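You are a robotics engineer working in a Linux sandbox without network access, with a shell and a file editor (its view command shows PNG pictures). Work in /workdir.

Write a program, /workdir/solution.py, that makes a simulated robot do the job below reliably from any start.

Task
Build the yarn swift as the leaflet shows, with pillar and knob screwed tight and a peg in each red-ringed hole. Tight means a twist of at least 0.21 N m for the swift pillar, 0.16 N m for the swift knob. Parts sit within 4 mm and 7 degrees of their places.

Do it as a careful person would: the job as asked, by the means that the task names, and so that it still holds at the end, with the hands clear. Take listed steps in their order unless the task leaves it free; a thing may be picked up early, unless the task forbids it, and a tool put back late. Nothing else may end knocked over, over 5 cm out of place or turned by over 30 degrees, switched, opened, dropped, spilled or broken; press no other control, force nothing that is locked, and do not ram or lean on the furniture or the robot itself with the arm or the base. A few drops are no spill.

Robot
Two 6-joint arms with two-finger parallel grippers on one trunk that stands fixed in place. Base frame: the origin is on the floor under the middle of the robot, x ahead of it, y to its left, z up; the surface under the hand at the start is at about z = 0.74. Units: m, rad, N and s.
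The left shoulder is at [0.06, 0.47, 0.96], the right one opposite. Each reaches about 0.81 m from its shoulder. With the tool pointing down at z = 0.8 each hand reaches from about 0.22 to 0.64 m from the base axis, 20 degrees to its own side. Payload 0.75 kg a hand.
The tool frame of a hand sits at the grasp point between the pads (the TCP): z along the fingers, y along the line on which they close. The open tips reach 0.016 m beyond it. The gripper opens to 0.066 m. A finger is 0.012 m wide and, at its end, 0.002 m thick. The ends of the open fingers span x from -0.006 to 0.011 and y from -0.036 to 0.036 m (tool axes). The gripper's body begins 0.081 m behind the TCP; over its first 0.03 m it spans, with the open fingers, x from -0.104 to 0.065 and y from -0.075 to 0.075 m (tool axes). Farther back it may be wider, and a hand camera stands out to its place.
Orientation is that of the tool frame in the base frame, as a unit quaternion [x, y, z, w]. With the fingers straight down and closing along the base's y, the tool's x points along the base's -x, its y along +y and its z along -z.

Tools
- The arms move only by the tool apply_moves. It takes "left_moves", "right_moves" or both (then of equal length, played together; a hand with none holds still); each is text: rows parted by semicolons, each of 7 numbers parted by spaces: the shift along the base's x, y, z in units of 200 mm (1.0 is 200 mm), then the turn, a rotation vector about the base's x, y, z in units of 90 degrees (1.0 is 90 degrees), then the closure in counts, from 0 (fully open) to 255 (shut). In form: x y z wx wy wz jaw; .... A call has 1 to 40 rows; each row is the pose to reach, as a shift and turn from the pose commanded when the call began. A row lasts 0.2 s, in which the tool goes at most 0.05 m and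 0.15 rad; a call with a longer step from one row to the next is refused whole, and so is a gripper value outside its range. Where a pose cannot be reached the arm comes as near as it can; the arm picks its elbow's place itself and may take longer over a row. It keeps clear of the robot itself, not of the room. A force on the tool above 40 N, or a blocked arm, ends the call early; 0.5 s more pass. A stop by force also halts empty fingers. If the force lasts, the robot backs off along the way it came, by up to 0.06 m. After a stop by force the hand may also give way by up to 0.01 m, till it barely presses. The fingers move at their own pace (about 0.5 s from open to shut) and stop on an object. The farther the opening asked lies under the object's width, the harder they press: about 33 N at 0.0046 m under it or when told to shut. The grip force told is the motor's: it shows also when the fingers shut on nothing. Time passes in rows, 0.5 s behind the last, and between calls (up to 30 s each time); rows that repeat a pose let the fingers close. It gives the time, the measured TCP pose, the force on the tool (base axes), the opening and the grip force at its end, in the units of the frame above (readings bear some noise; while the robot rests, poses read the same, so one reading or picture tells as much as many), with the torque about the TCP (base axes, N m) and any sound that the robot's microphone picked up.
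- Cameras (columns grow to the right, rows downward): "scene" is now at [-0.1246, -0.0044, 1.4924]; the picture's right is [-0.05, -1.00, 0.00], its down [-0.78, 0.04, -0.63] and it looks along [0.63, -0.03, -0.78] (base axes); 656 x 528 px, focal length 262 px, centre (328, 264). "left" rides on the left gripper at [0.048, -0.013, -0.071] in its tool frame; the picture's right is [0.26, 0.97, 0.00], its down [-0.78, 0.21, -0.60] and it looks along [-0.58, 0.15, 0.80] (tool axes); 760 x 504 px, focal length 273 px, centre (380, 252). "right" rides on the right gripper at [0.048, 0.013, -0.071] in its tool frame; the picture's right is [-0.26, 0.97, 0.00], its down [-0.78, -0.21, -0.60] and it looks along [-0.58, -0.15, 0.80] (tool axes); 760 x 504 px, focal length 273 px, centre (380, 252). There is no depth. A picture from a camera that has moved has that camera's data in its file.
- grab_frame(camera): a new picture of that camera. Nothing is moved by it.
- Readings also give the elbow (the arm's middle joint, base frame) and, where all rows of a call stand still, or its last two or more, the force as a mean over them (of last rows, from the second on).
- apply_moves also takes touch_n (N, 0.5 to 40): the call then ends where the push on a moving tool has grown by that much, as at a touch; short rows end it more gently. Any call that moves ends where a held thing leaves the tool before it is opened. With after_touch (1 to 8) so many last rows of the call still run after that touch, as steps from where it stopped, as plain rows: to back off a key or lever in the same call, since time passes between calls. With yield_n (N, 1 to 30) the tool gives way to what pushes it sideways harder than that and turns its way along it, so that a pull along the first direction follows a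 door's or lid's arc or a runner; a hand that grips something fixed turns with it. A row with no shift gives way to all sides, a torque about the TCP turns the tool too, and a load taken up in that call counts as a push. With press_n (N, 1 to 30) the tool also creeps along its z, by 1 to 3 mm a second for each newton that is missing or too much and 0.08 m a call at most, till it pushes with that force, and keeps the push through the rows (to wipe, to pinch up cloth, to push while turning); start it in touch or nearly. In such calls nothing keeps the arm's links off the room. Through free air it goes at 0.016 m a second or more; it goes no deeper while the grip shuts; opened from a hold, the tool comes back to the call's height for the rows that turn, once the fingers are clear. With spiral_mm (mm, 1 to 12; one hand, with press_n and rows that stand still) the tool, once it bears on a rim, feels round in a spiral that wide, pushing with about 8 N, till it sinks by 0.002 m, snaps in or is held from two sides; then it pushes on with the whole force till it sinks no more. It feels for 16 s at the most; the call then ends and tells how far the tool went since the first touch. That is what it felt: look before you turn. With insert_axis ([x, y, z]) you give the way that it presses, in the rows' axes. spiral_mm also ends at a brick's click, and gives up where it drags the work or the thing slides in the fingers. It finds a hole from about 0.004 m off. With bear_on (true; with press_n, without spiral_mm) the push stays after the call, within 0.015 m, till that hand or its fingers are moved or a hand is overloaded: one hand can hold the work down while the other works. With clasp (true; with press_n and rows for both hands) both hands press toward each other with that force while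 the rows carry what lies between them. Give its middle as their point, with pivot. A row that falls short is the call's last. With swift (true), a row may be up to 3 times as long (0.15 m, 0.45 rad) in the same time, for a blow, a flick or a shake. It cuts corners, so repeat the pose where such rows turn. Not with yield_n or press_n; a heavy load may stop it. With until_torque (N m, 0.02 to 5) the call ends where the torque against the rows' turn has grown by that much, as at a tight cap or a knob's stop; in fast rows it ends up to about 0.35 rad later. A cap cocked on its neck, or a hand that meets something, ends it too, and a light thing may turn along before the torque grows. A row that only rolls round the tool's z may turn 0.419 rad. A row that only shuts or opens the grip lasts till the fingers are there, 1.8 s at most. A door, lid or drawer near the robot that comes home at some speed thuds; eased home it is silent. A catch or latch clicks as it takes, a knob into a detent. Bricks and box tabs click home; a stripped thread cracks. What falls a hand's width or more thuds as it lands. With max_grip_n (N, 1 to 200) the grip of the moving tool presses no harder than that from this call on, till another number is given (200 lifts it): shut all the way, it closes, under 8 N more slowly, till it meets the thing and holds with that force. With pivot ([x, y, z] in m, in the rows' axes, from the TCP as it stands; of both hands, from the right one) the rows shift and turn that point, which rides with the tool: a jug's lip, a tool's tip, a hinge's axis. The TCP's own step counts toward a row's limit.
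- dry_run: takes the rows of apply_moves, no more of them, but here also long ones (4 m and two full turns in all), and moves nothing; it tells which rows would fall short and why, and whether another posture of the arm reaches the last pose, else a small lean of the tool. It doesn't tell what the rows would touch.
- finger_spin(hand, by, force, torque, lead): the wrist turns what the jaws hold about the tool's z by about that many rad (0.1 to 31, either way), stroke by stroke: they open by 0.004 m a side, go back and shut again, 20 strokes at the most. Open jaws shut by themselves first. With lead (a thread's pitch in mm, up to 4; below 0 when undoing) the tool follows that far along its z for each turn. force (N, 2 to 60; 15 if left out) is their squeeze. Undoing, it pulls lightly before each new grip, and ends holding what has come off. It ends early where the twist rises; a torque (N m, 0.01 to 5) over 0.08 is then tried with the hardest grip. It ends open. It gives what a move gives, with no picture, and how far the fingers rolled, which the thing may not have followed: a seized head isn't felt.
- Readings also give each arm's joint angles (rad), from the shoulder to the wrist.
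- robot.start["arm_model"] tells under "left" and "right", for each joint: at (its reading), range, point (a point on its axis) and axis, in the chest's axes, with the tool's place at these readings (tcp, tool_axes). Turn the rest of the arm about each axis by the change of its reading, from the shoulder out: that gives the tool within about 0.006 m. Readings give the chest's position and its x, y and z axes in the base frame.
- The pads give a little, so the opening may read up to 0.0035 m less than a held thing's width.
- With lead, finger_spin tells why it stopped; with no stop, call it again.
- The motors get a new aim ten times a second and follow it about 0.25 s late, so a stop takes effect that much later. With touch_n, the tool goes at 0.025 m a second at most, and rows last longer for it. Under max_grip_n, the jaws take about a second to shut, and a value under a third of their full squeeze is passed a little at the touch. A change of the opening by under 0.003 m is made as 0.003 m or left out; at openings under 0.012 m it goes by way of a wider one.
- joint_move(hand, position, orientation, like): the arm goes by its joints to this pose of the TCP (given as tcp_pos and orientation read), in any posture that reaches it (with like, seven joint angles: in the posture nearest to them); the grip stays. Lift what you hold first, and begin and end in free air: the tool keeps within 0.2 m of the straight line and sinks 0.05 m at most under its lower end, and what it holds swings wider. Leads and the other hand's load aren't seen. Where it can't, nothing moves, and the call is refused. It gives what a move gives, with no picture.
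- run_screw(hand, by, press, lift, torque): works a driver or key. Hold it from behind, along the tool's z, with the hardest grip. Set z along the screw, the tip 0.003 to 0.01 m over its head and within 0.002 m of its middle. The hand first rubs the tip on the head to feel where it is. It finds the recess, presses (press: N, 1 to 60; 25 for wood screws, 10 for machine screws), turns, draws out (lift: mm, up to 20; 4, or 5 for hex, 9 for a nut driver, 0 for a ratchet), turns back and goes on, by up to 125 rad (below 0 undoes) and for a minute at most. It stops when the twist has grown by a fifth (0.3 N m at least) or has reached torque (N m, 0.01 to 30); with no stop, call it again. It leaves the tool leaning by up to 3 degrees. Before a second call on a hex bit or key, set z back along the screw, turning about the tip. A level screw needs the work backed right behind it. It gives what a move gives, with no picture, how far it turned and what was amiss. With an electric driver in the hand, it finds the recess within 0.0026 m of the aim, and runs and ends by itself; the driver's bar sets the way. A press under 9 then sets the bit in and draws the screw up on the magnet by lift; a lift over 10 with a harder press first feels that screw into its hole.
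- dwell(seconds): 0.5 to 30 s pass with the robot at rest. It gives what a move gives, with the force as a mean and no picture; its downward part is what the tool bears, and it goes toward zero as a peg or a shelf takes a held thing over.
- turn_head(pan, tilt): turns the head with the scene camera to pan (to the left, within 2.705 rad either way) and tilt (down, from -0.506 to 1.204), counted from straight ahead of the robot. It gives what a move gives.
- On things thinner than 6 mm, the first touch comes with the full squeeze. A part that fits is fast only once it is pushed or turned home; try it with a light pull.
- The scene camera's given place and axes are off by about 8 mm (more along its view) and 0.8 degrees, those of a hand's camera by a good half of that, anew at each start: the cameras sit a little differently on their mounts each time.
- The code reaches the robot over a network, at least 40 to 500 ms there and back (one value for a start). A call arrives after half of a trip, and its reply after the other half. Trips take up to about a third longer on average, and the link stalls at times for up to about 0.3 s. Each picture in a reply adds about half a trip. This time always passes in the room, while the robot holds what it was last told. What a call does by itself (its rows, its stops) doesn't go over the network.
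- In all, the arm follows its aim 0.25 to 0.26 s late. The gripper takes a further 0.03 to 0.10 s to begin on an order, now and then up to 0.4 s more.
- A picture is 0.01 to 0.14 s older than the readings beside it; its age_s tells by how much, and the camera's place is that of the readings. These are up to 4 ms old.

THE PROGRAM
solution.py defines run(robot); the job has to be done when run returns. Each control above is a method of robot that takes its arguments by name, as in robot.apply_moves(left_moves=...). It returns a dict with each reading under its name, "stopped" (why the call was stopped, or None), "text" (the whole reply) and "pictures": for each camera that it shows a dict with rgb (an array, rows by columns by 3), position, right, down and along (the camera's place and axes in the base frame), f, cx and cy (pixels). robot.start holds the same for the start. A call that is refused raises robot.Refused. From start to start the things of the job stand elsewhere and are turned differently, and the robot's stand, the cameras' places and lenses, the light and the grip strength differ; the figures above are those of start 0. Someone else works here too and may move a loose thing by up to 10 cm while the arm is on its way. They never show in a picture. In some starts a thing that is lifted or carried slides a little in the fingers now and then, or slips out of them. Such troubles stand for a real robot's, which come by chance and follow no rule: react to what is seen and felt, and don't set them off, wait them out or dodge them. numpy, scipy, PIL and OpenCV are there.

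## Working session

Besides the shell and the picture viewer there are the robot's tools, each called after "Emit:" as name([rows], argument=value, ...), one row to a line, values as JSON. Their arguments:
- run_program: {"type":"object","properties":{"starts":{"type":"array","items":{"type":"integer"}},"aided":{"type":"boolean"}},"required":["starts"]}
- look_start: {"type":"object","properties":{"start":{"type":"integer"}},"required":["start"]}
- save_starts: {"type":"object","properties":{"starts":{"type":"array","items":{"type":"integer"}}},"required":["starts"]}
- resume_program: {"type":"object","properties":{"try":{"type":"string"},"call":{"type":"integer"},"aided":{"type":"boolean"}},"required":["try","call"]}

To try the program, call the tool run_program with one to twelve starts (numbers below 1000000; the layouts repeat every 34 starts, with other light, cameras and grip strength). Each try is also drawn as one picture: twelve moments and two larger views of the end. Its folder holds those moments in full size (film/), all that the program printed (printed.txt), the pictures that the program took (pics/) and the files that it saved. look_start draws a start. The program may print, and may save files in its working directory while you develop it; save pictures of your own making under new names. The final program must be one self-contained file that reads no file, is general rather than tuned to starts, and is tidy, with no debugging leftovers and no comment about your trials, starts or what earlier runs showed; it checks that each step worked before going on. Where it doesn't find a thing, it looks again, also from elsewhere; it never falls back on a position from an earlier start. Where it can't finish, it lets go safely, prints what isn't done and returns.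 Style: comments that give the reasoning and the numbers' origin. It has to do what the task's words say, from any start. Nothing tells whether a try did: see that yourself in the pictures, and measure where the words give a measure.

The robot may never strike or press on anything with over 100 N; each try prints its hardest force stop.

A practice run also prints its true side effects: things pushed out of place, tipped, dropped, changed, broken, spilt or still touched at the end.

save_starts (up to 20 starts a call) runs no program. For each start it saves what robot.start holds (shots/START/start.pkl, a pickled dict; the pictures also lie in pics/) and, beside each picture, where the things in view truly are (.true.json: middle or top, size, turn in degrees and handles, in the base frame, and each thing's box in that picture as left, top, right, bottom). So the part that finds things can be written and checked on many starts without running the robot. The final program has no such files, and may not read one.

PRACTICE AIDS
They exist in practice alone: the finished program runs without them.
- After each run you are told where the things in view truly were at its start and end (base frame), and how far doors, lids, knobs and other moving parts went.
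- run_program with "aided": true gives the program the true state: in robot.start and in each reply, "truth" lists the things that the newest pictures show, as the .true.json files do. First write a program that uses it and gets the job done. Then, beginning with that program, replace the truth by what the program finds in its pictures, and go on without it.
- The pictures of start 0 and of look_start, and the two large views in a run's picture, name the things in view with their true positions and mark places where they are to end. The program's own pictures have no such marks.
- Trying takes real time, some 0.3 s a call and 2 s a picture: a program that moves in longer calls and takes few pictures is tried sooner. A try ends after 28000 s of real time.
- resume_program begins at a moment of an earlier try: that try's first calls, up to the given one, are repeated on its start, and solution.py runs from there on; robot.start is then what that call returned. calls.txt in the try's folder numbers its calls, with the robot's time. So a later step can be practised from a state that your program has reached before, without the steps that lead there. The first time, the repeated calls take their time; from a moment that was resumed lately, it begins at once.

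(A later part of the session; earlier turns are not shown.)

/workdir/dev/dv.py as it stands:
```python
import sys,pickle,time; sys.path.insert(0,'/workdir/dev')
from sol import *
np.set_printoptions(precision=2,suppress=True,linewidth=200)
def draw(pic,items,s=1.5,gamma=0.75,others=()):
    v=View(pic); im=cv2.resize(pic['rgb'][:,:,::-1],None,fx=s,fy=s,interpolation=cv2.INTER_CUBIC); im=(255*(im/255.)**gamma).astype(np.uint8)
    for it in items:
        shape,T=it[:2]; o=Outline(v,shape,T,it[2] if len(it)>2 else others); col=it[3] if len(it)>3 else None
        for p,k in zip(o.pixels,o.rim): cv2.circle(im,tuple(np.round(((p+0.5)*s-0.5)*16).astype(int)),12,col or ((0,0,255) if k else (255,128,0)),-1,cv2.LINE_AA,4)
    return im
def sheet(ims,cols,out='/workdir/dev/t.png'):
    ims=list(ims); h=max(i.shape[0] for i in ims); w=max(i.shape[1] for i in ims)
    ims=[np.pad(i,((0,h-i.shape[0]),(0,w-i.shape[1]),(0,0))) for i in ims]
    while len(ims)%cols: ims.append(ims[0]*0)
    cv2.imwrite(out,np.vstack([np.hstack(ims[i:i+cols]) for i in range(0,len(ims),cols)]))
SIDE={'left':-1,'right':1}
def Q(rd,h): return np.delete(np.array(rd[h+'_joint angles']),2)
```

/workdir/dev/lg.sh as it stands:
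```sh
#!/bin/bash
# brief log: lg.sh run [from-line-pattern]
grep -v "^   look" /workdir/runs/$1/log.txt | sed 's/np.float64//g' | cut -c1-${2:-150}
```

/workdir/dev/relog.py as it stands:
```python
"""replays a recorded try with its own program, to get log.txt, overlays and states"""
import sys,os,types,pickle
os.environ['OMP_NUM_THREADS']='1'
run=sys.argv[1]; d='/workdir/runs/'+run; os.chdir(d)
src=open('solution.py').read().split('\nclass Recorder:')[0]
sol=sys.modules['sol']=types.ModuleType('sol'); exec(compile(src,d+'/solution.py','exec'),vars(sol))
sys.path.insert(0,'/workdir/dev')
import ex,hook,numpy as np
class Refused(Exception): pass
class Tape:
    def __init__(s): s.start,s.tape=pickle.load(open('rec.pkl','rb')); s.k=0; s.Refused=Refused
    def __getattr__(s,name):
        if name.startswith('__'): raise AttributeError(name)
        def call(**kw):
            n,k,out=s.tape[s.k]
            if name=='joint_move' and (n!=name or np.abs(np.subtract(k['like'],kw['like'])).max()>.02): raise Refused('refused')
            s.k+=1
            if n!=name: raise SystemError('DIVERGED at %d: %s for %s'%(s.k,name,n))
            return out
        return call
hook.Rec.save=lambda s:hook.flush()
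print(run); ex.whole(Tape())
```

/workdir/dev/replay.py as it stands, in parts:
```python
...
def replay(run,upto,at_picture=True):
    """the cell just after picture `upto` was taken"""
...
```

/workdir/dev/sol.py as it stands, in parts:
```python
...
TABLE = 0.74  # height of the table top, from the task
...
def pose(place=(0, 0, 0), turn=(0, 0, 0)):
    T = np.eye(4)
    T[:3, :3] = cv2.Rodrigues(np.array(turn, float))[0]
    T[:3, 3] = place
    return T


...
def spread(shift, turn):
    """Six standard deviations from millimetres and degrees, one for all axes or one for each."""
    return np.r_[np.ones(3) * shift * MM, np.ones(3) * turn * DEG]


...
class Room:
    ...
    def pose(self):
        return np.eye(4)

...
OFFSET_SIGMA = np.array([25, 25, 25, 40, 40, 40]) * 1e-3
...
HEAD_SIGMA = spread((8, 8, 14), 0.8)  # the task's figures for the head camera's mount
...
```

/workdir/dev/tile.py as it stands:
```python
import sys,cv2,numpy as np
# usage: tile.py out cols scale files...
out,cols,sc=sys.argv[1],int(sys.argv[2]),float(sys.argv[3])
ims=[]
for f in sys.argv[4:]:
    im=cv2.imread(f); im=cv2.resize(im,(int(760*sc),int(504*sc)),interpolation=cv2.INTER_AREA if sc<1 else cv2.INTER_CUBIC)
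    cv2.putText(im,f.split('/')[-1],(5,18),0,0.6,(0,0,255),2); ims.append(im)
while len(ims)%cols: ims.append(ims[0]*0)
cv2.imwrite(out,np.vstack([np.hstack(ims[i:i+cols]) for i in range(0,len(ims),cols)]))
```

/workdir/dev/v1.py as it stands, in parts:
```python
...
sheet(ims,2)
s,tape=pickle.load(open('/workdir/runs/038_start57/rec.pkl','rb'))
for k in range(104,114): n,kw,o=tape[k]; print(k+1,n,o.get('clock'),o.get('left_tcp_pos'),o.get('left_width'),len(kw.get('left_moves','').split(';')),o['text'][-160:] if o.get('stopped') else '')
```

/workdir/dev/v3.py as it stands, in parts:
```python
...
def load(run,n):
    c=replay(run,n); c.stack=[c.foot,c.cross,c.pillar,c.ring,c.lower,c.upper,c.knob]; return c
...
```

View /workdir/dev/t.png

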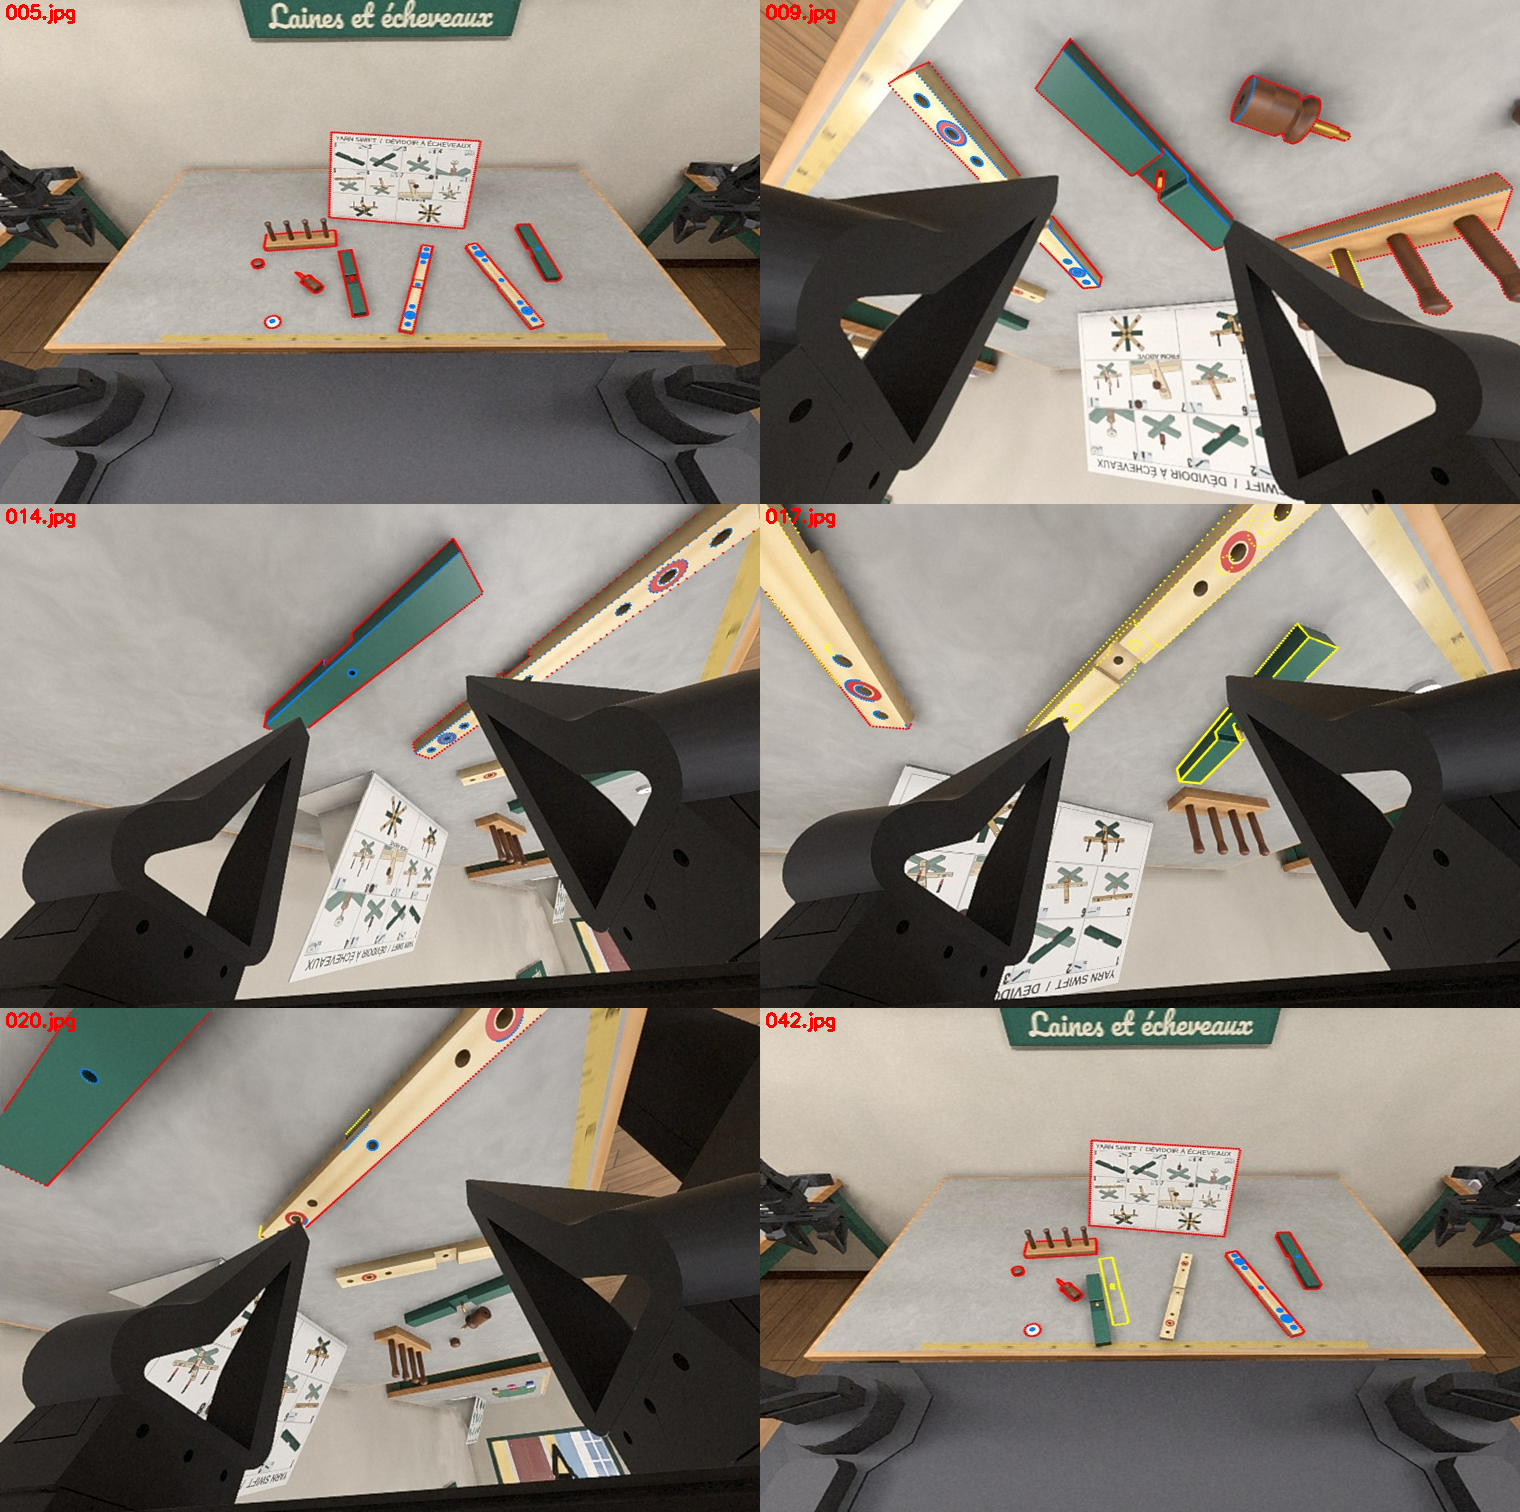

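```bash
cd /workdir/dev; export OMP_NUM_THREADS=1; cat > v6.py <<'E'
from replay import *
np.set_printoptions(linewidth=200,precision=1,suppress=True)
TR=dict(foot=(.445,.078),cross=(.567,-.429),lower=(.431,-.089),upper=(.441,-.3),block=(.623,.235),knob=(.517,.335),ring=(.308,.256))
for n in (9,14,17,20,24,27,30,33,37,45,50):
    c=replay('039_start77',n); x=c.belief.x
    print(n,'head',x[c.head.index]/HEAD_SIGMA,'L',x[c.left.offset]/OFFSET_SIGMA,x[c.left.camera.index]/spread(4.5,.3),'R',x[c.right.offset]/OFFSET_SIGMA,x[c.right.camera.index]/spread(4.5,.3))
    print('    ',' '.join('%s%s'%(k,(getattr(c,k).pose()[:3,3]-np.r_[v,TABLE])*1000) for k,v in TR.items()))
E
python3 v6.py; cd ..;  dev/lg.sh 039_start91 200 | sed -n '/lower arm grip/,$p' | head -60
```

```text
9 head [ 0.   0.7 -1.5 -0.2 -0.2  0.1] L [0. 0. 0. 0. 0. 0.] [-0.5  0.4 -0.9  0.1  0.5 -0.9] R [0. 0. 0. 0. 0. 0.] [-0.3  1.  -2.9 -0.2  0.  -0.2]
     foot[-40.2  -3.9  -0. ] cross[-37.3  -8.4  -0. ] lower[-40.   -5.4   0. ] upper[-39.5  -8.6   0. ] block[-43.2  -3.8   0. ] knob[-43.9  -3.4   0. ] ring[-41.5  -2.8  -0. ]
14 head [ 0.2  0.9 -1.2  0.1 -0.2  0.6] L [ 2.6 -1.5  2.  -0.2  0.3  2.5] [-0.6  0.3 -0.9 -0.2  0.9 -0.9] R [0. 0. 0. 0. 0. 0.] [-0.3  1.  -2.9 -0.2  0.  -0.2]
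     foot[-37.2  -4.9  -0.1] cross[-37.   -7.6  -0. ] lower[-37.9  -4.5   0.1] upper[-38.3  -7.6   0. ] block[-34.1  -3.8  -0. ] knob[-41.   -4.3   0. ] ring[-38.3  -3.    0. ]
17 head [ 0.8  0.6 -0.8  0.3 -0.9 -0.6] L [ 2.3 -1.3  1.7 -0.3  0.4  2.8] [-0.6  0.3 -0.9 -0.2  1.  -0.9] R [-0.8 -1.4  2.   0.3 -0.1 -2.6] [-0.3  0.9 -2.9 -0.5 -0.1 -0.2]
     foot[-32.3  -2.8  -0.1] cross[-19.9  -1.8  -0. ] lower[-30.   -2.6   0.1] upper[-24.4  -6.    0. ] block[-32.7   1.4  -0. ] knob[-41.6  -3.    0. ] ring[-37.4  -4.1   0. ]
20 head [ 0.5  0.9 -0.7  0.5 -0.8 -0.5] L [ 2.2 -1.4  1.8 -0.3  0.3  2.7] [-0.6  0.3 -0.9 -0.2  1.  -0.9] R [-0.9 -1.7  2.9  0.8 -0.7 -2.7] [-0.4  1.  -2.9 -0.3  1.   0. ]
     foot[-31.7  -1.7  -0.1] cross[-21.3  -1.   -0.1] lower[   2.  -229.8    0. ] upper[-24.   -3.5   0. ] block[-31.9   2.3  -0. ] knob[-41.2  -2.8   0. ] ring[-36.9  -3.5   0. ]
24 head [ 0.6  0.8 -0.4  0.7 -1.  -1.1] L [ 2.  -1.3  1.7 -0.3  0.4  2.8] [-0.6  0.3 -0.9 -0.2  1.  -0.9] R [-0.4 -1.7  2.   0.8 -0.6 -2.4] [-0.4  1.  -2.9 -0.1  0.9 -0. ]
     foot[-28.7  -0.   -0.1] cross[-13.2   1.5  -0.1] lower[   1.4 -219.8    0. ] upper[-15.8  -1.3  -0. ] block[-30.6   5.5  -0. ] knob[-41.2  -2.1   0. ] ring[-36.   -3.8   0. ]
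27 head [ 0.2  0.6 -0.3  0.8 -0.7 -0.6] L [ 1.3 -1.3  1.2 -0.1  0.4  1.8] [-0.6  0.3 -0.9 -0.2  0.9 -0.9] R [-0.6 -1.7  1.9  0.8 -0.6 -2.3] [-0.4  1.  -2.9 -0.1  0.8 -0. ]
     foot[-22.1 -10.5   1.4] cross[-12.9  -0.2  -0.1] lower[   1.5 -220.7    0. ] upper[-14.9  -2.2   0. ] block[-20.5 -11.2   0. ] knob[-38.2  -3.6   0. ] ring[-32.6  -4.1   0. ]
30 head [-0.3  0.4 -0.1  0.9 -0.2  0.1] L [ 0.4 -1.   0.7  0.4  0.5  0.4] [-0.5  0.4 -0.9  0.2  0.5 -0.9] R [-0.8 -1.7  2.   0.8 -0.6 -2.2] [-0.4  1.  -2.9 -0.1  0.8 -0. ]
     foot[-17.3  -3.3  -2.5] cross[-13.1  -3.1  -0.1] lower[   1.9 -222.8    0. ] upper[-14.  -4.   0.] block[-12.7  -5.3   0. ] knob[-34.2  -6.    0. ] ring[-28.2  -4.8   0. ]
33 head [-0.   0.3  0.   1.  -0.1  0.2] L [ 0.4 -0.5  0.4  0.4  0.4  0.4] [-0.5  0.4 -1.   0.7  0.8 -0.8] R [-1.  -1.7  1.9  0.8 -0.6 -2.3] [-0.4  1.  -2.9 -0.1  0.9 -0. ]
     foot[-14.2  -6.   -2.5] cross[-12.4  -5.7  -0.1] lower[   3.4 -224.3    0. ] upper[-12.7  -6.    0. ] block[-10.2  -8.   -0. ] knob[-8.  -4.7 -0. ] ring[-26.6  -6.6   0. ]
37 head [-0.1  0.3  0.   1.  -0.1  0.3] L [ 0.3 -0.5  0.5  0.5  0.2  0.2] [-0.6  0.5 -1.   1.1  1.1 -0.6] R [-1.  -1.6  1.9  0.8 -0.6 -2.2] [-0.4  1.  -2.9 -0.1  0.9 -0. ]
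     foot[-13.2  -5.7  -2.5] cross[-12.2  -5.6  -0.1] lower[   3.3 -224.     0. ] upper[-12.4  -5.8   0. ] block[-9.2 -7.8  0. ] knob[-7.3 -4.4 -0. ] ring[-10.8  -2.5  -0. ]
45 head [-0.1 -0.1  0.4  1.1 -0.2  0.6] L [ 0.2 -0.5  0.4  0.4  0.2  0.4] [-0.5  0.5 -1.   1.   0.8 -0.7] R [-0.6 -1.3  1.6  0.8 -0.7 -2. ] [-0.5  1.  -2.9  0.1  1.6  0.2]
     foot[-9.2 -4.4 -2.2] cross[-8.7 -2.9 -0.1] lower[   0.2 -215.7    0. ] upper[-9. -3.  0.] block[-6.5 -4.9 -0.1] knob[-6.  -2.3 -0. ] ring[-8.9 -2.4 -0. ]
50 head [-0.1 -0.2  0.4  1.1 -0.2  0.6] L [ 0.2 -0.5  0.8  0.3  0.2  0.6] [-0.5  0.5 -1.   1.   0.2 -0.8] R [-0.7 -1.3  1.6  0.8 -0.7 -2. ] [-0.5  1.  -2.9  0.2  1.6  0.2]
     foot[-75.  30.  -0.] cross[-8.6 -3.4 -0.1] lower[   0.6 -216.1    0. ] upper[-8.8 -3.5  0. ] block[-6.1 -4.8 -0. ] knob[-6.  -2.4 -0. ] ring[-7.8 -1.7  0.1]
>> clasp #255 t=417 right lower arm grip(lean 0 at [-30.   0.  22.])
   shut 29.4 miss [ 2.1  1.8  0.9  4.4 -4.8 -4.2]
Trouble: the right camera does not show the lower arm where it should be.
>> free_hands #266 t=432 
>> put_away #269 t=438 right
>> put_down #269 t=438 right T[ 431. -364.  740.] z[0. 0. 1.]
>> clasp #278 t=453 right lower arm grip(lean -25 at [40.  0. 19.])
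   shut 29.6 miss [-0.3  0.  -0.1 -0.6  3.2 -0.8]
>> insert #288 t=466 right seat(pillar [364.  26. 821.])
   lined up #299 [ 0.1  0.  -0.9 -0.9 -4.3  3.8]
   sunk #306 -1.1 F [0.2, 0.1, 3.3]
   inserted [('lower', (0.7)), ('ring', (-7.7))]
== checkpoint 311 t=508
Done: the lower arm put on.
>> clasp #314 t=513 left upper arm grip(lean 0 at [34.  0. 22.])
   shut 29.4 miss [ 1.2 -0.4  0.8  4.3 -4.5  1.9]
>> insert #325 t=529 left seat(lower arm [364.  27. 822.])
   lined up #336 [ 0.9 -1.8 -0.5 -7.4 -5.2 -1. ]
   sunk #341 10.8 F [-0.4, 1.1, 11.8]
   sunk #344 9.6 F [-3.0, 5.3, 9.5]
   sunk #346 9.6 F [-0.3, 3.2, 10.2]
   sunk #348 9.7 F [-3.9, 5.7, 8.7]
Trouble: the left camera does not show the lower arm where it should be.
>> free_hands #353 t=588 
>> put_away #355 t=593 left
>> put_down #355 t=593 left T[386. 326. 740.] z[0. 0. 1.]
>> find #366 t=616 studded foot
>> find #370 t=622 lower arm
>> clasp #373 t=626 left upper arm grip(lean 0 at [-30.   0.  22.])
   shut 29.4 miss [ 0.  -0.1  0.7 -4.6 -0.3  2.5]
>> insert #383 t=640 left seat(lower arm [365.  26. 820.])
Trouble: the left camera does not show the lower arm where it should be.
>> free_hands #386 t=651 
>> put_away #388 t=656 left
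>> put_down #388 t=656 left T[356. 323. 740.] z[0. 0. 1.]
>> find #399 t=679 studded foot
>> find #403 t=685 lower arm
>> clasp #412 t=698 left upper arm grip(lean 20 at [-35.   0.  22.])
Trouble: the left camera does not show the upper arm where it should be.
>> free_hands #417 t=706 
>> find #422 t=715 studded foot
>> find #426 t=722 upper arm
>> find #429 t=726 peg block
>> find #432 t=730 knob
>> clasp #435 t=733 left upper arm grip(lean -25 at [40.  0. 19.])
   shut 29.4 miss [  1.4   0.3   0.8   2.5 -10.2  -5.4]
>> insert #447 t=751 left seat(lower arm [365.  25. 821.])
Trouble: the left camera does not show the lower arm where it should be.
>> free_hands #453 t=769 
>> put_away #455 t=774 left
>> put_down #455 t=774 left T[325. 341. 740.] z[0. 0. 1.]
>> find #467 t=797 studded foot
>> find #471 t=804 lower arm
>> clasp #474 t=807 left upper arm grip(lean 0 at [34.  0. 22.])
   shut 29.4 miss [ 0.7 -0.6  1.  -6.5 -3.3  0.8]
>> insert #483 t=820 left seat(lower arm [366.  26. 820.])
   lined up #494 [ 0.1  0.  -0.2 -0.3  0.2  2.7]
   sunk #497 15.2 F [-4.8, 6.9, 5.7]
   sunk #499 15.2 F [-2.6, 3.4, 6.3]
   sunk #501 15.0 F [-0.7, 1.6, 8.4]
```

View /workdir/runs/039_start91/film.png

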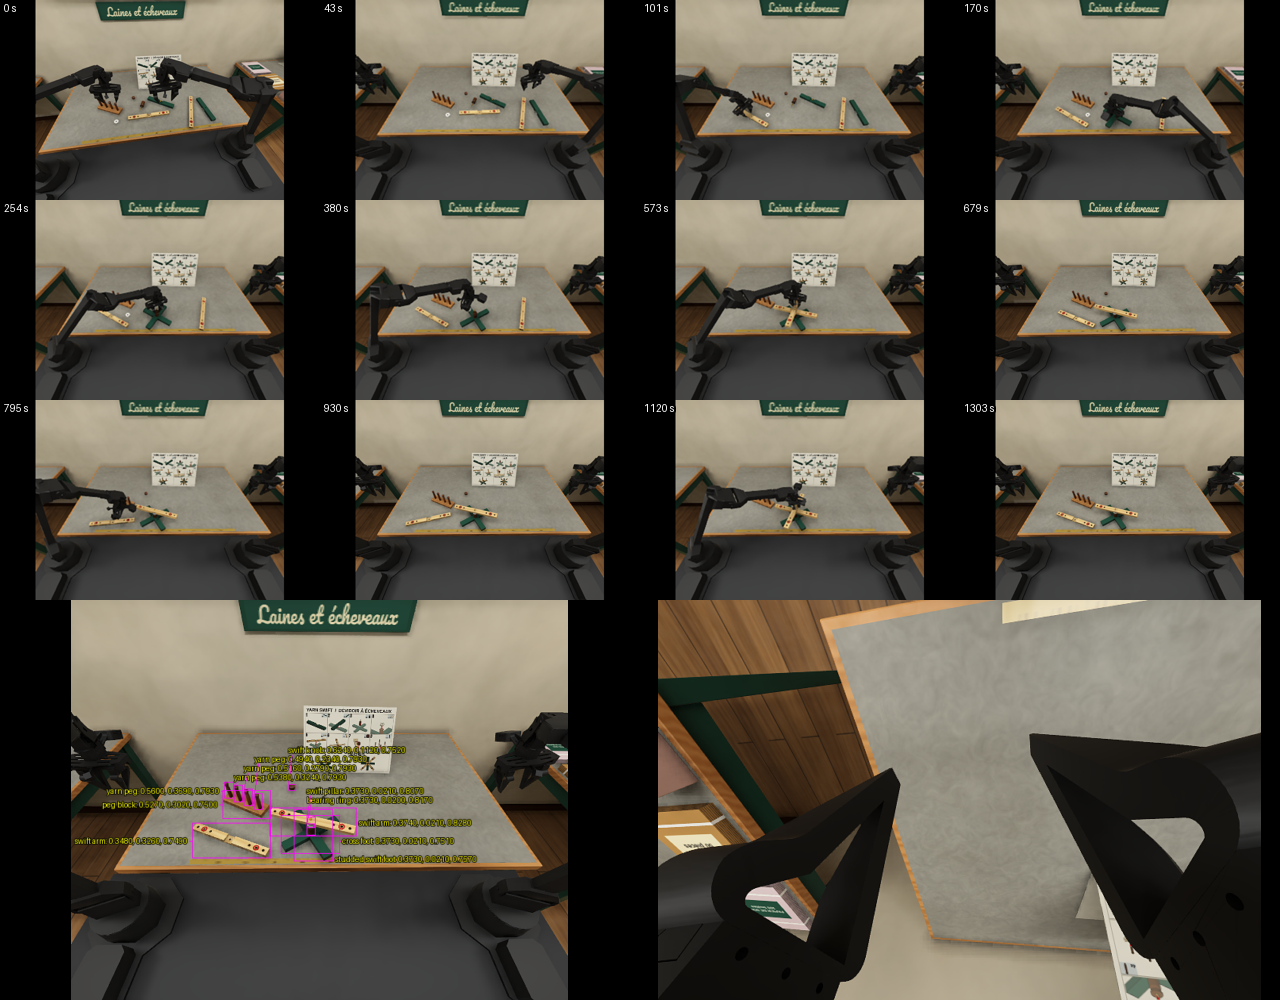

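```bash
cd /workdir; sed 's/np.float64//g' runs/039_start91/log.txt | cut -c1-330 | head -24; R=runs/039_start91/ov; ls $R | head -8; python3 dev/tile.py dev/t.png 2 1 $(ls $R/* | head -6)
```

```text
   look 5 H ?leaflet 98/95/60 z2.2 d36.7 | ?foot 93/82/98 z0.5 d5.2 | cross 100/112/99 z0.6 d3.9 | **?lower 0/41/48 z1.5 d21.9 | **?upper 0/40/46 z1.0 d13.7 | ?block 89/82/96 z0.5 d5.4 | ?pillar 86/82/63 z1.6 d12.2 | ?knob 100/93/99 z0.3 d2.2 | ?ring 85/83/98 z0.5 d2.6
>> find #5 t=7 studded foot
   look 8 r foot 89/95/98 z2.4 d14.0 | pillar 82/74/91 z1.2 d2.2 | knob 78/73/88 z0.4 d1.9 | ?lower 89/92/78 z2.9 d39.5
>> find #8 t=14 cross foot
   look 11 r cross 93/99/99 z2.1 d6.6 | lower 93/90/95 z1.8 d4.6 | **?upper 31/17/56 z1.0 d8.8
>> find #11 t=18 lower arm
   look 14 r lower 85/67/80 z2.5 d3.0 | **?lower 52/8/88 z4.6 d31.3 | cross 87/90/99 z1.3 d0.6 | **?upper 100/0/86 z1.3 d11.8
>> find #14 t=22 peg block
   look 18 l block 94/94/98 z2.1 d19.4 | p3 100/93/93 z1.4 d0.7 | p2 99/95/95 z1.3 d0.7 | p4 92/87/84 z0.6 d0.3 | p1 97/95/92 z1.2 d0.8 | pillar 85/77/96 z0.9 d5.0
>> find #18 t=29 pillar
   look 21 l pillar 91/85/97 z3.6 d9.9 | foot 98/111/98 z2.0 d1.3 | block 100/98/98 z2.6 d4.8 | p4 94/72/91 z0.9 d0.4 | knob 88/86/99 z1.3 d1.2 | ?upper 86/78/81 z1.9 d11.7
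>> find #21 t=32 upper arm
   look 26 r upper 91/87/91 z1.6 d1.6 | foot 78/78/98 z2.1 d1.6 | pillar 86/81/96 z1.7 d1.0
>> find #26 t=40 knob
   look 31 l knob 93/86/99 z1.4 d2.1 | foot 81/94/97 z1.6 d1.9 | pillar 86/79/92 z1.4 d0.8
>> find #31 t=47 bearing ring
   look 35 l ring 80/79/74 z1.1 d3.4 | ?ring 83/83/74 z1.0 d2.9 | upper 96/92/97 z3.5 d4.9 | block 99/99/98 z1.8 d1.2 | p4 90/79/98 z1.6 d0.8 | p3 100/96/93 z1.0 d0.4
   site [0.37 0.01] 58 foot studded foot at [ 537.1 -118.1  739.8] yaw -122.7 tilt 0.1
>> clear_away #35 t=52 upper arm
>> clasp #35 t=52 left upper arm grip(lean 0 at [34.  0. 22.])
   look 39 l upper 84/82/71 z3.7 d4.0 | block 97/96/99 z1.5 d1.7 | pillar 86/84/90 z1.6 d0.9 | ring 95/89/62 z0.8 d0.5
   look 41 l upper 79/69/72 z1.0 d0.4 | pillar 81/80/81 z0.8 d0.2 | block 96/92/94 z0.8 d0.4 | ring 96/88/61 z0.7 d0.3
   shut 29.4 miss [-0.1  1.2 -0.9  1.3  2.6  2.5]
   look 47 l upper 78/60/68 z0.7 d0.7 | pillar 88/82/91 z1.2 d0.5
005.jpg
008.jpg
011.jpg
014.jpg
018.jpg
021.jpg
026.jpg
031.jpg
```

View /workdir/dev/t.png

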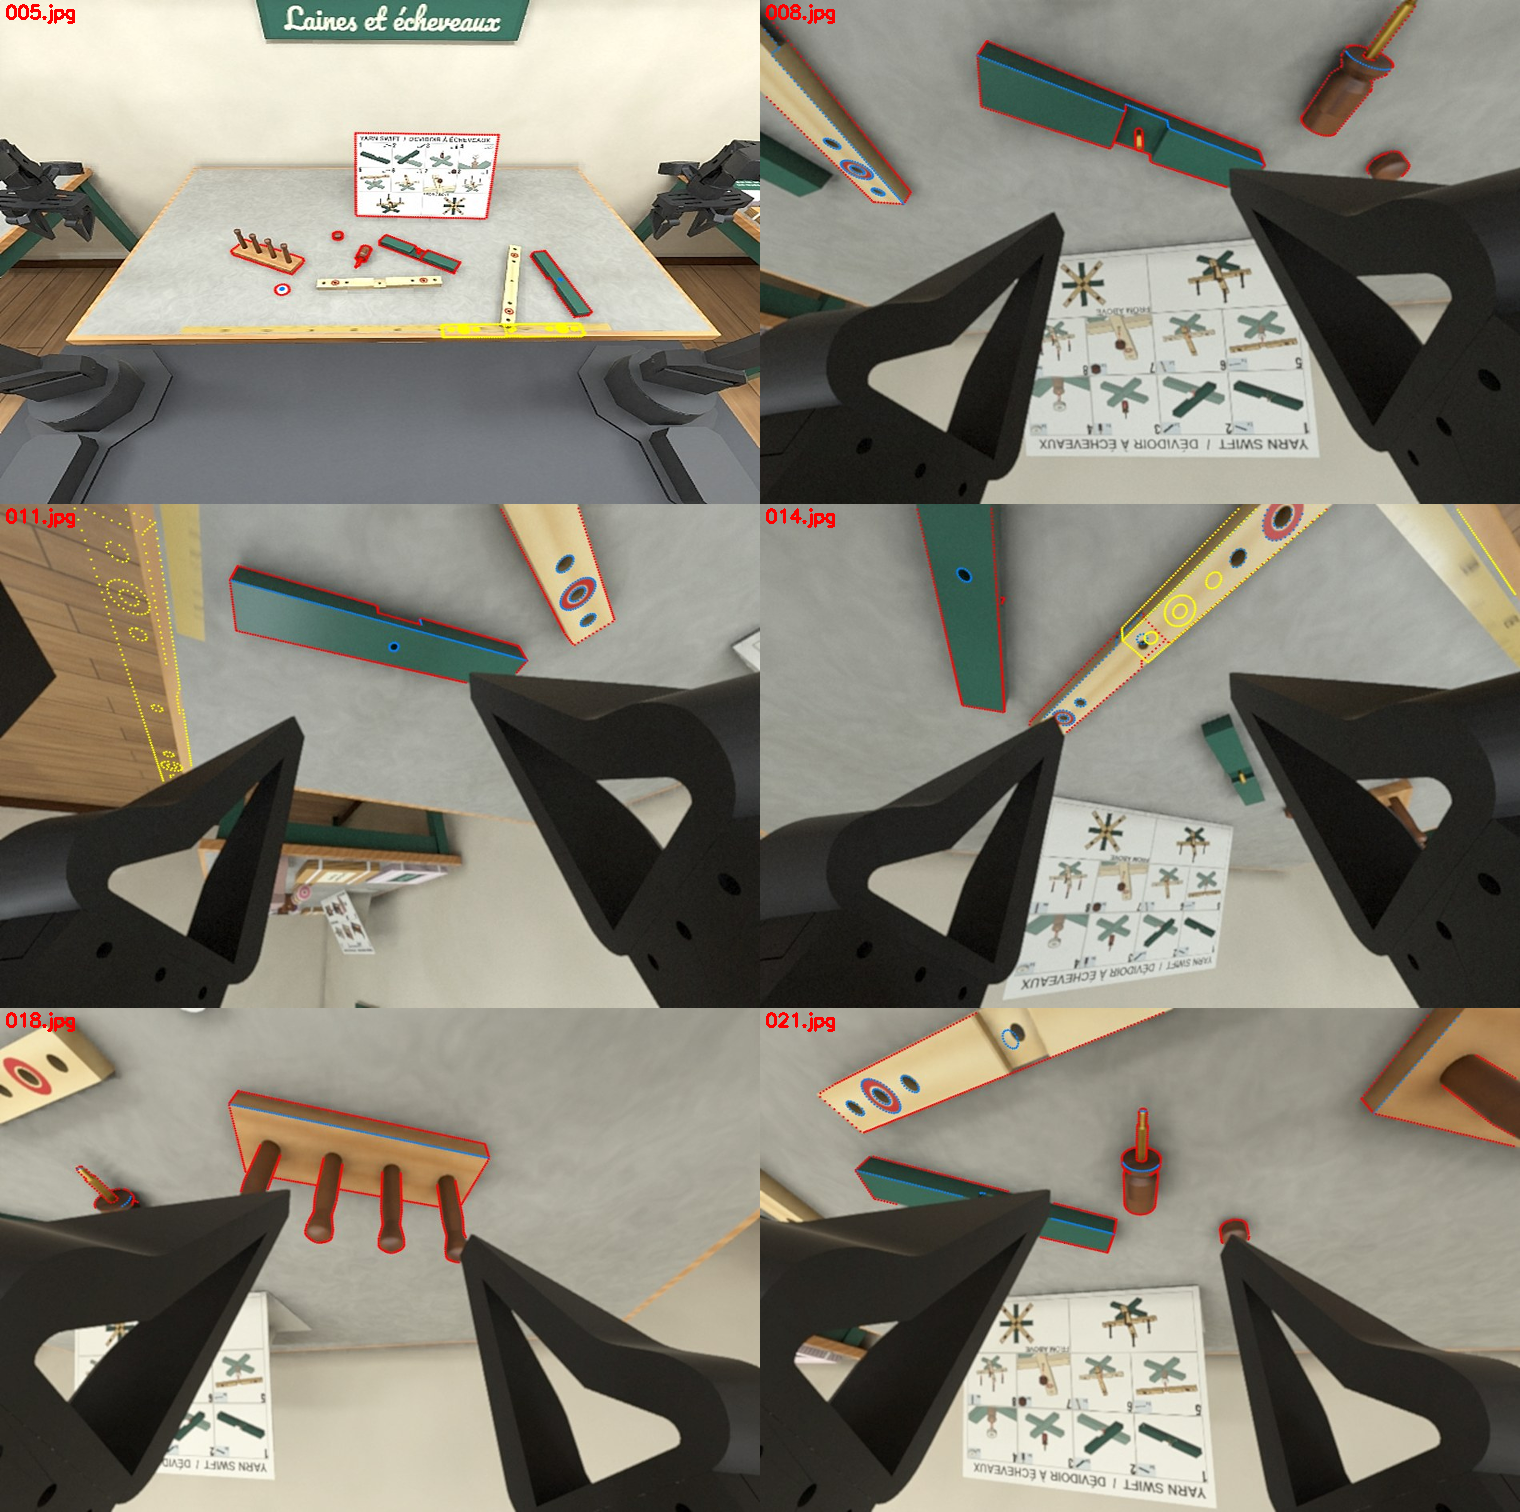

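```bash
cd /workdir; ls runs/*/rec.pkl | wc -l; ls runs/*/rec.pkl | tr '\n' ' ' | sed 's/runs\///g; s/\/rec.pkl//g'; ls runs/039_start77; cat dev/ex.py dev/hook.py dev/relog.py | head -150; du -sh runs/039_start77/rec.pkl
```

```text
89
010_start5 011_start5 012_start5 013_start5 015_start5 016_start5 017_start5 018_start5 019_start5 021_start5 022_start5 023_start5 024_start5 025_start5 026_start5 027_start5 028_start5 029_start5 030_start0 030_start1 030_start10 030_start11 030_start2 030_start3 030_start4 030_start5 030_start6 030_start7 030_start8 030_start9 031_start6 032_start6 033_start0 033_start2 033_start4 033_start6 034_start36 034_start40 034_start42 034_start54 035_start42 036_start35 036_start37 036_start39 036_start41 036_start43 036_start44 036_start47 036_start50 036_start56 036_start59 036_start70 036_start88 037_start104 037_start45 037_start46 037_start48 037_start49 037_start51 037_start52 037_start53 037_start61 037_start62 037_start71 037_start93 038_start55 038_start57 038_start58 038_start60 038_start63 038_start64 038_start65 038_start66 038_start67 038_start82 038_start86 038_start96 039_start100 039_start120 039_start68 039_start69 039_start72 039_start73 039_start74 039_start75 039_start76 039_start77 039_start89 039_start91 calls.txt
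cp334.pkl
film
film.png
log.txt
ov
pics
printed.txt
rec.pkl
solution.py
st
from hook import *
import builtins,traceback
spy(Cell); trace(Finder,'find'); trace(Handler,'clasp','put_down'); trace(Fitter,'insert'); trace(Porter,'put_away','clear_away'); trace(Builder,'turn_arms','free_hands')
def after(C,n,f):
    g=getattr(C,n)
    def h(self,*a,**k):
        out=g(self,*a,**k); flush(); f(self,out,*a); return out
    setattr(C,n,h)
TW=[]
after(Arm,'twist',lambda s,o,*a:TW.append(o))
def tw(): t=' '.join('%d'%round(100*x) for x in TW); TW.clear(); return t
after(Fitter,'line_up',lambda s,tool,arm,seat:print('   lined up #%d'%s.robot.n,np.round(arm.miss(tool(seat.entry+.003),arm.held.local()[:3,3])*1000,1)))
after(Fitter,'sink',lambda s,o,arm,tool,h:print('   sunk #%d %.1f'%(s.robot.n,o*1000),'F',arm.reply[arm.name+'_wrist_force']))
after(Fitter,'regrip',lambda s,o,arm,t,l:print('   regrip #%d %s h %.2f w %.1f idle %s yaw %.1f'%(s.robot.n,arm.name,s.seats[t].height(t)*1000,arm.width*1000,tw(),heading(s.foot.pose()[:3,0])/DEG)))
after(Fitter,'run_down',lambda s,o,*a:print('   stroke',o and round(o,2),tw()))
after(Fitter,'tighten',lambda s,o,*a:print('   tighten',o,tw()))
after(Fitter,'insert',lambda s,o,arm,seat:print('   inserted',[(SHORT(t),round(seat.height(t)*1000,1)) for t in s.things if seat.height(t)<1]))
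after(Handler,'clasp',lambda s,o,arm,t,h:print('   shut %.1f miss'%(arm.width*1000),np.round(arm.miss(t.pose()@o)*1000,1)))
after(Builder,'choose_site',lambda s,T:print('   site',np.round(T[:2,3],3),round(heading(T[:3,0])/DEG),'foot',where(s.foot)))
after(Builder,'turn_arms',lambda s,o:print('   arms at %.1f'%(heading(s.belief.relative(s.lower,s.foot)[0][:3,0])/DEG)))
def attempt_(s,o,step):
    seen,s._seen=s._seen,[]; pickle.dump(s,open('cp%d.pkl'%s.robot.n,'wb')); print('== checkpoint',s.robot.n,'t=%.0f'%s.robot.clock)
after(Builder,'attempt',attempt_)
def quiet(robot,f):
    """the log goes to a file; only the program's own words are printed"""
    real=builtins.print; log=open('log.txt','w')
    def p(*a,**k):
        if sys._getframe(1).f_globals is vars(sol): flush(); real(*a,file=log); real(*a) if not a[0].startswith('Done') else None
        else: real(*a,file=log,**k)
        log.flush()
    builtins.print=p
    try: f()
    except Exception: traceback.print_exc(file=log); real('CRASH',traceback.format_exc().splitlines()[-1])
    finally: robot.save(); builtins.print=real
def whole(robot):
    robot=Rec(robot); quiet(robot,lambda:sol.run(robot))
def onward(robot,path,first,f=None):
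    robot=Rec(robot); robot.n=int(path.split('cp')[-1][:-4]); c=pickle.load(open(path,'rb')); c.robot=robot
    for a in c.arms: a.robot=robot
    for t,n in zip(c.things,make_things(Room(Belief()))): t.shape,t.balls,t.grips,t.rests,t.approaches=n.shape,n.balls,n.grips,n.rests,n.approaches
    def go():
        if f: return f(c)
        for name,step in c.steps()[first:]:
            if not c.attempt(step): print('FAILED',name); break
        c.withdraw()
    quiet(robot,go)
def midway(robot,run,n,f):
    """goes on from the moment just after picture n of a run"""
    robot=Rec(robot); robot.n=n; c,pic,camera=pickle.load(open('/workdir/runs/%s/st/%03d.pkl'%(run,n),'rb')); c.robot=robot; c._seen=[]; robot.pic=pic
    for a in c.arms: a.robot=robot
    for t,m in zip(c.things,make_things(Room(Belief()))): t.shape,t.balls,t.grips,t.rests,t.approaches=m.shape,m.balls,m.grips,m.rests,m.approaches
    def go():
        c.refine(View(pic),camera); f(c)
    quiet(robot,go)
def rest(c,first):
    for name,step in c.steps()[first:]:
        if not c.attempt(step): print('FAILED',name); break
    c.withdraw()
import os; os.environ['OMP_NUM_THREADS']='1'
"""development wrappers: logging, overlays, truth"""
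from dv import *
import sol,os
class Rec:
    def __init__(s,robot):
        s.r=robot; s.start=robot.start; s.Refused=robot.Refused; s.n=0; s.truth=robot.start.get('truth'); s.log=[]; s.clock=0; s.pic=None
    def __getattr__(s,name):
        if name.startswith('__') or name=='r': raise AttributeError(name)
        f=getattr(s.r,name)
        def call(**kw):
            flush()
            try: out=f(**kw)
            except s.Refused as e:
                print('   !! REFUSED after',s.n,name,e,{k:np.round(v,3) if isinstance(v,list) else v for k,v in kw.items()}); raise
            s.n+=1; s.log.append((name,kw,out))
            if out.get('truth'): s.truth=out['truth']
            if name=='grab_frame': s.pic=out['pictures'][kw['camera']]
            s.clock=out.get('clock',s.clock)
            extra={k:v for k,v in out.items() if not(k.startswith('left_') or k.startswith('right_') or k in('text','pictures','truth','clock','chest position','chest axes','head pan, tilt','stopped','arm_model','taken') or 'allow a turn' in k)}
            if extra or out.get('stopped'): print('   !! call',s.n,name,out.get('stopped'),extra)
            return out
        return call
    def save(s): flush(); pickle.dump((s.start,s.log),open('rec.pkl','wb'))
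    def __getstate__(s): return {}
VERBOSE=True
SHORT=lambda t:{'studded foot':'foot','bearing ring':'ring','peg block':'block'}.get(t.name,t.name.replace('peg ','p').split()[0])
PENDING=[]
def flush():
    while PENDING: PENDING.pop(0)()
def spy(C):
    match,view=C.match,C.view
    def match_(self,v,camera,thing,frame):
        m=match(self,v,camera,thing,frame)
        if m is not None:
            d=norm(m.T[:3,3]-self.belief.expect(frame,camera)[0][:3,3])*1000
            self._seen.append((thing,m,bool(m.convincing()),d,frame is not thing))
        return m
    def view_(self,camera):
        v=view(self,camera); self._seen=seen=[]; pic,n=self.robot.pic,self.robot.n
        os.makedirs('st',exist_ok=True); pickle.dump((self,pic,camera),open('st/%03d.pkl'%n,'wb'))
        PENDING.append(lambda:report(self,camera,seen,pic,n)); return v
    C.match,C.view=match_,view_
def report(self,camera,seen,pic,n):
    best={}
    for k,e in enumerate(seen):
        key=(e[0],'g') if e[4] else (e[0],k)
        if key not in best or e[1].merit()>best[key][1].merit(): best[key]=e
    seen=list(best.values()); name='H' if camera is self.head else camera.parent.name[0]
    print('   look',n,name,' | '.join('%s%s%s %d/%d/%d z%.1f d%.1f'%('' if ok else '**','?'*g,SHORT(t),m.support*100,m.fixed.min()*100,m.colour*100,m.surprise,d) for t,m,ok,d,g in seen))
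    items=[]
    for t,m,ok,d,g in seen:
        try: Outline(View(pic),t.shape,m.T,[]) if False else None; items.append((t.shape,m.T,self.in_sight(camera,t),None if ok else (0,255,255)))
        except Exception: pass
    os.makedirs('ov',exist_ok=True); cv2.imwrite('ov/%03d.jpg'%n,draw(pic,items,1.25),[cv2.IMWRITE_JPEG_QUALITY,88])
def from_truth(cell,truth,sig=2,only=None):
    pegs=iter(cell.pegs)
    for t in truth:
        c=np.array(t['centre']); yaw=t['yaw']*DEG; n=t['name']; T=pose([c[0],c[1],TABLE],Z*yaw)
        th={'studded swift foot':cell.foot,'cross foot':cell.cross,'bearing ring':cell.ring,'swift knob':cell.knob,'swift pillar':cell.pillar,'peg block':cell.block,'leaflet':cell.leaflet}.get(n)
        if n=='swift arm': th=cell.lower if t['tilt']<90 else cell.upper
        if n=='yarn peg': th=next(pegs); T=raised(T,.004)
        if n=='swift pillar' and t['tilt']>45: T=T@pose([.0445,0,0],Z*np.pi)@cell.pillar.rests[0]
        if th is None or (only and th is not only): continue
        th.put(cell.room,T,ON_TABLE+spread((sig,sig,0),(0,0,1))+(spread(0,(1,1,0)) if n=='yarn peg' else 0)); th.found=th.sure=True
def tell(cell,*names):
    for t in cell.robot.truth:
        if any(n in t['name'] for n in names): print('   truth',t['name'],t['centre'],t['yaw'],t['tilt'],t['foot_top_z'])
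def where(t):
    T=t.pose(); return '%s at %s yaw %.1f tilt %.1f'%(t.name,np.round(T[:3,3]*1000,1),heading(T[:3,0])/DEG,np.arccos(min(1,T[2,2]))/DEG)
def state(arm,T=None,tag='',point=np.zeros(3)):
    m=arm.miss(T,point)*1000 if T is not None else None
    print(tag,arm.name[0],'#%d t=%.0f'%(arm.robot.n,arm.robot.clock),'tcp',np.round(arm.pose()[:3,3]*1000,1),'miss',None if m is None else np.round(m,1),'lead',np.round((arm.command-arm.reading)*1000),'F',arm.reply[arm.name+'_wrist_force'],'T',arm.reply[arm.name+'_torque'],'w',arm.width)
def checkpoint(cell,name):
    pickle.dump(cell,open('/workdir/dev/cp_%s.pkl'%name,'wb')); print('== checkpoint',name,'after call',cell.robot.n); 
sol.CROSSED_FEET=None
def restore(robot,name):
    cell=pickle.load(open('/workdir/dev/cp_%s.pkl'%name,'rb')); cell.robot=robot
    for t,n in zip(cell.things,make_things(Room(Belief()))): t.shape,t.balls,t.grips,t.rests=n.shape,n.balls,n.grips,n.rests
    for a in cell.arms: a.robot=robot
    return cell

def trace(C,*names):
    for n in names:
        def wrap(f,n=n):
            def g(self,*a,**k):
                def show(v):
                    if isinstance(v,(Thing,Arm)): return v.name
                    if isinstance(v,Seat): return 'seat(%s %s)'%(getattr(v.base,'name','table'),np.round(v.pose()[:3,3]*1000))
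                    if isinstance(v,np.ndarray) and v.size>6 and v.shape!=(4,4): return ''
                    if isinstance(v,float): return '%.4g'%v
                    if isinstance(v,Grip): return 'grip(lean %.0f at %s)'%(np.arctan2(v.tool[0,2],-v.tool[2,2])/DEG,np.round(v.tool[:3,3]*1000))
90M	runs/039_start77/rec.pkl
```

```bash
cd /workdir/dev; export OMP_NUM_THREADS=1; mkdir -p ini; cat > mkini.py <<'E'
import pickle,glob,os
for f in sorted(glob.glob('/workdir/runs/03[4-9]*/rec.pkl')+glob.glob('/workdir/runs/04*/rec.pkl')):
    run=f.split('/')[-2]
    if os.path.exists('ini/%s.pkl'%run): continue
    start,tape=pickle.load(open(f,'rb')); out=[]; heads=0
    for n,k,o in tape:
        if n=='apply_moves' and any(not r.strip().endswith(' 0') for v in k.values() for r in v.split(';')): break
        out.append((n,k,o))
    pickle.dump((start,out),open('ini/%s.pkl'%run,'wb')); print(run,len(out),sum(n=='grab_frame' for n,k,o in out),end='; ')
E
python3 mkini.py; cat dv.py; python3 - <<'E'
import json,glob
for f in glob.glob('/workdir/shots/9/pics/*scene.true.json'):
    tr=json.load(open(f)); tr=tr if isinstance(tr,list) else tr['things']
    for t in tr: print(t['name'],t['centre'],t['yaw'],t['tilt'])
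E
```

```text
034_start36 32 9; 034_start40 30 9; 034_start42 31 9; 034_start54 35 9; 035_start42 0 0; 036_start35 37 9; 036_start37 39 11; 036_start39 33 9; 036_start41 31 9; 036_start43 31 9; 036_start44 31 9; 036_start47 49 12; 036_start50 34 9; 036_start56 33 9; 036_start59 32 9; 036_start70 32 9; 036_start88 35 9; 037_start104 33 9; 037_start45 31 9; 037_start46 32 9; 037_start48 36 9; 037_start49 31 9; 037_start51 31 9; 037_start52 67 17; 037_start53 32 9; 037_start61 33 9; 037_start62 33 9; 037_start71 33 9; 037_start93 32 9; 038_start55 31 9; 038_start57 31 9; 038_start58 31 9; 038_start60 30 9; 038_start63 33 9; 038_start64 31 9; 038_start65 31 9; 038_start66 33 9; 038_start67 30 9; 038_start82 36 9; 038_start86 131 31; 038_start96 35 9; 039_start100 38 11; 039_start120 78 19; 039_start68 31 9; 039_start69 36 9; 039_start72 33 9; 039_start73 42 13; 039_start74 30 9; 039_start75 31 9; 039_start76 31 9; 039_start77 33 9; 039_start89 31 9; 039_start91 35 9; import sys,pickle,time; sys.path.insert(0,'/workdir/dev')
from sol import *
np.set_printoptions(precision=2,suppress=True,linewidth=200)
def draw(pic,items,s=1.5,gamma=0.75,others=()):
    v=View(pic); im=cv2.resize(pic['rgb'][:,:,::-1],None,fx=s,fy=s,interpolation=cv2.INTER_CUBIC); im=(255*(im/255.)**gamma).astype(np.uint8)
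    for it in items:
        shape,T=it[:2]; o=Outline(v,shape,T,it[2] if len(it)>2 else others); col=it[3] if len(it)>3 else None
        for p,k in zip(o.pixels,o.rim): cv2.circle(im,tuple(np.round(((p+0.5)*s-0.5)*16).astype(int)),12,col or ((0,0,255) if k else (255,128,0)),-1,cv2.LINE_AA,4)
    return im
def sheet(ims,cols,out='/workdir/dev/t.png'):
    ims=list(ims); h=max(i.shape[0] for i in ims); w=max(i.shape[1] for i in ims)
    ims=[np.pad(i,((0,h-i.shape[0]),(0,w-i.shape[1]),(0,0))) for i in ims]
    while len(ims)%cols: ims.append(ims[0]*0)
    cv2.imwrite(out,np.vstack([np.hstack(ims[i:i+cols]) for i in range(0,len(ims),cols)]))
SIDE={'left':-1,'right':1}
def Q(rd,h): return np.delete(np.array(rd[h+'_joint angles']),2)
studded swift foot [0.445, 0.078, 0.757] -168.0 0
cross foot [0.567, -0.429, 0.751] 4.0 180
bearing ring [0.308, 0.255, 0.744] -18.0 0
swift arm [0.431, -0.089, 0.749] -14.0 0
swift arm [0.441, -0.301, 0.749] 18.0 180
yarn peg [0.616, 0.309, 0.793] -84.0 0
yarn peg [0.621, 0.259, 0.793] -84.0 0
yarn peg [0.626, 0.21, 0.793] -84.0 0
yarn peg [0.631, 0.16, 0.793] -84.0 0
swift pillar [0.444, 0.191, 0.756] -137.0 89
swift knob [0.517, 0.335, 0.752] 165.0 0
peg block [0.623, 0.235, 0.75] -84.0 0
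```

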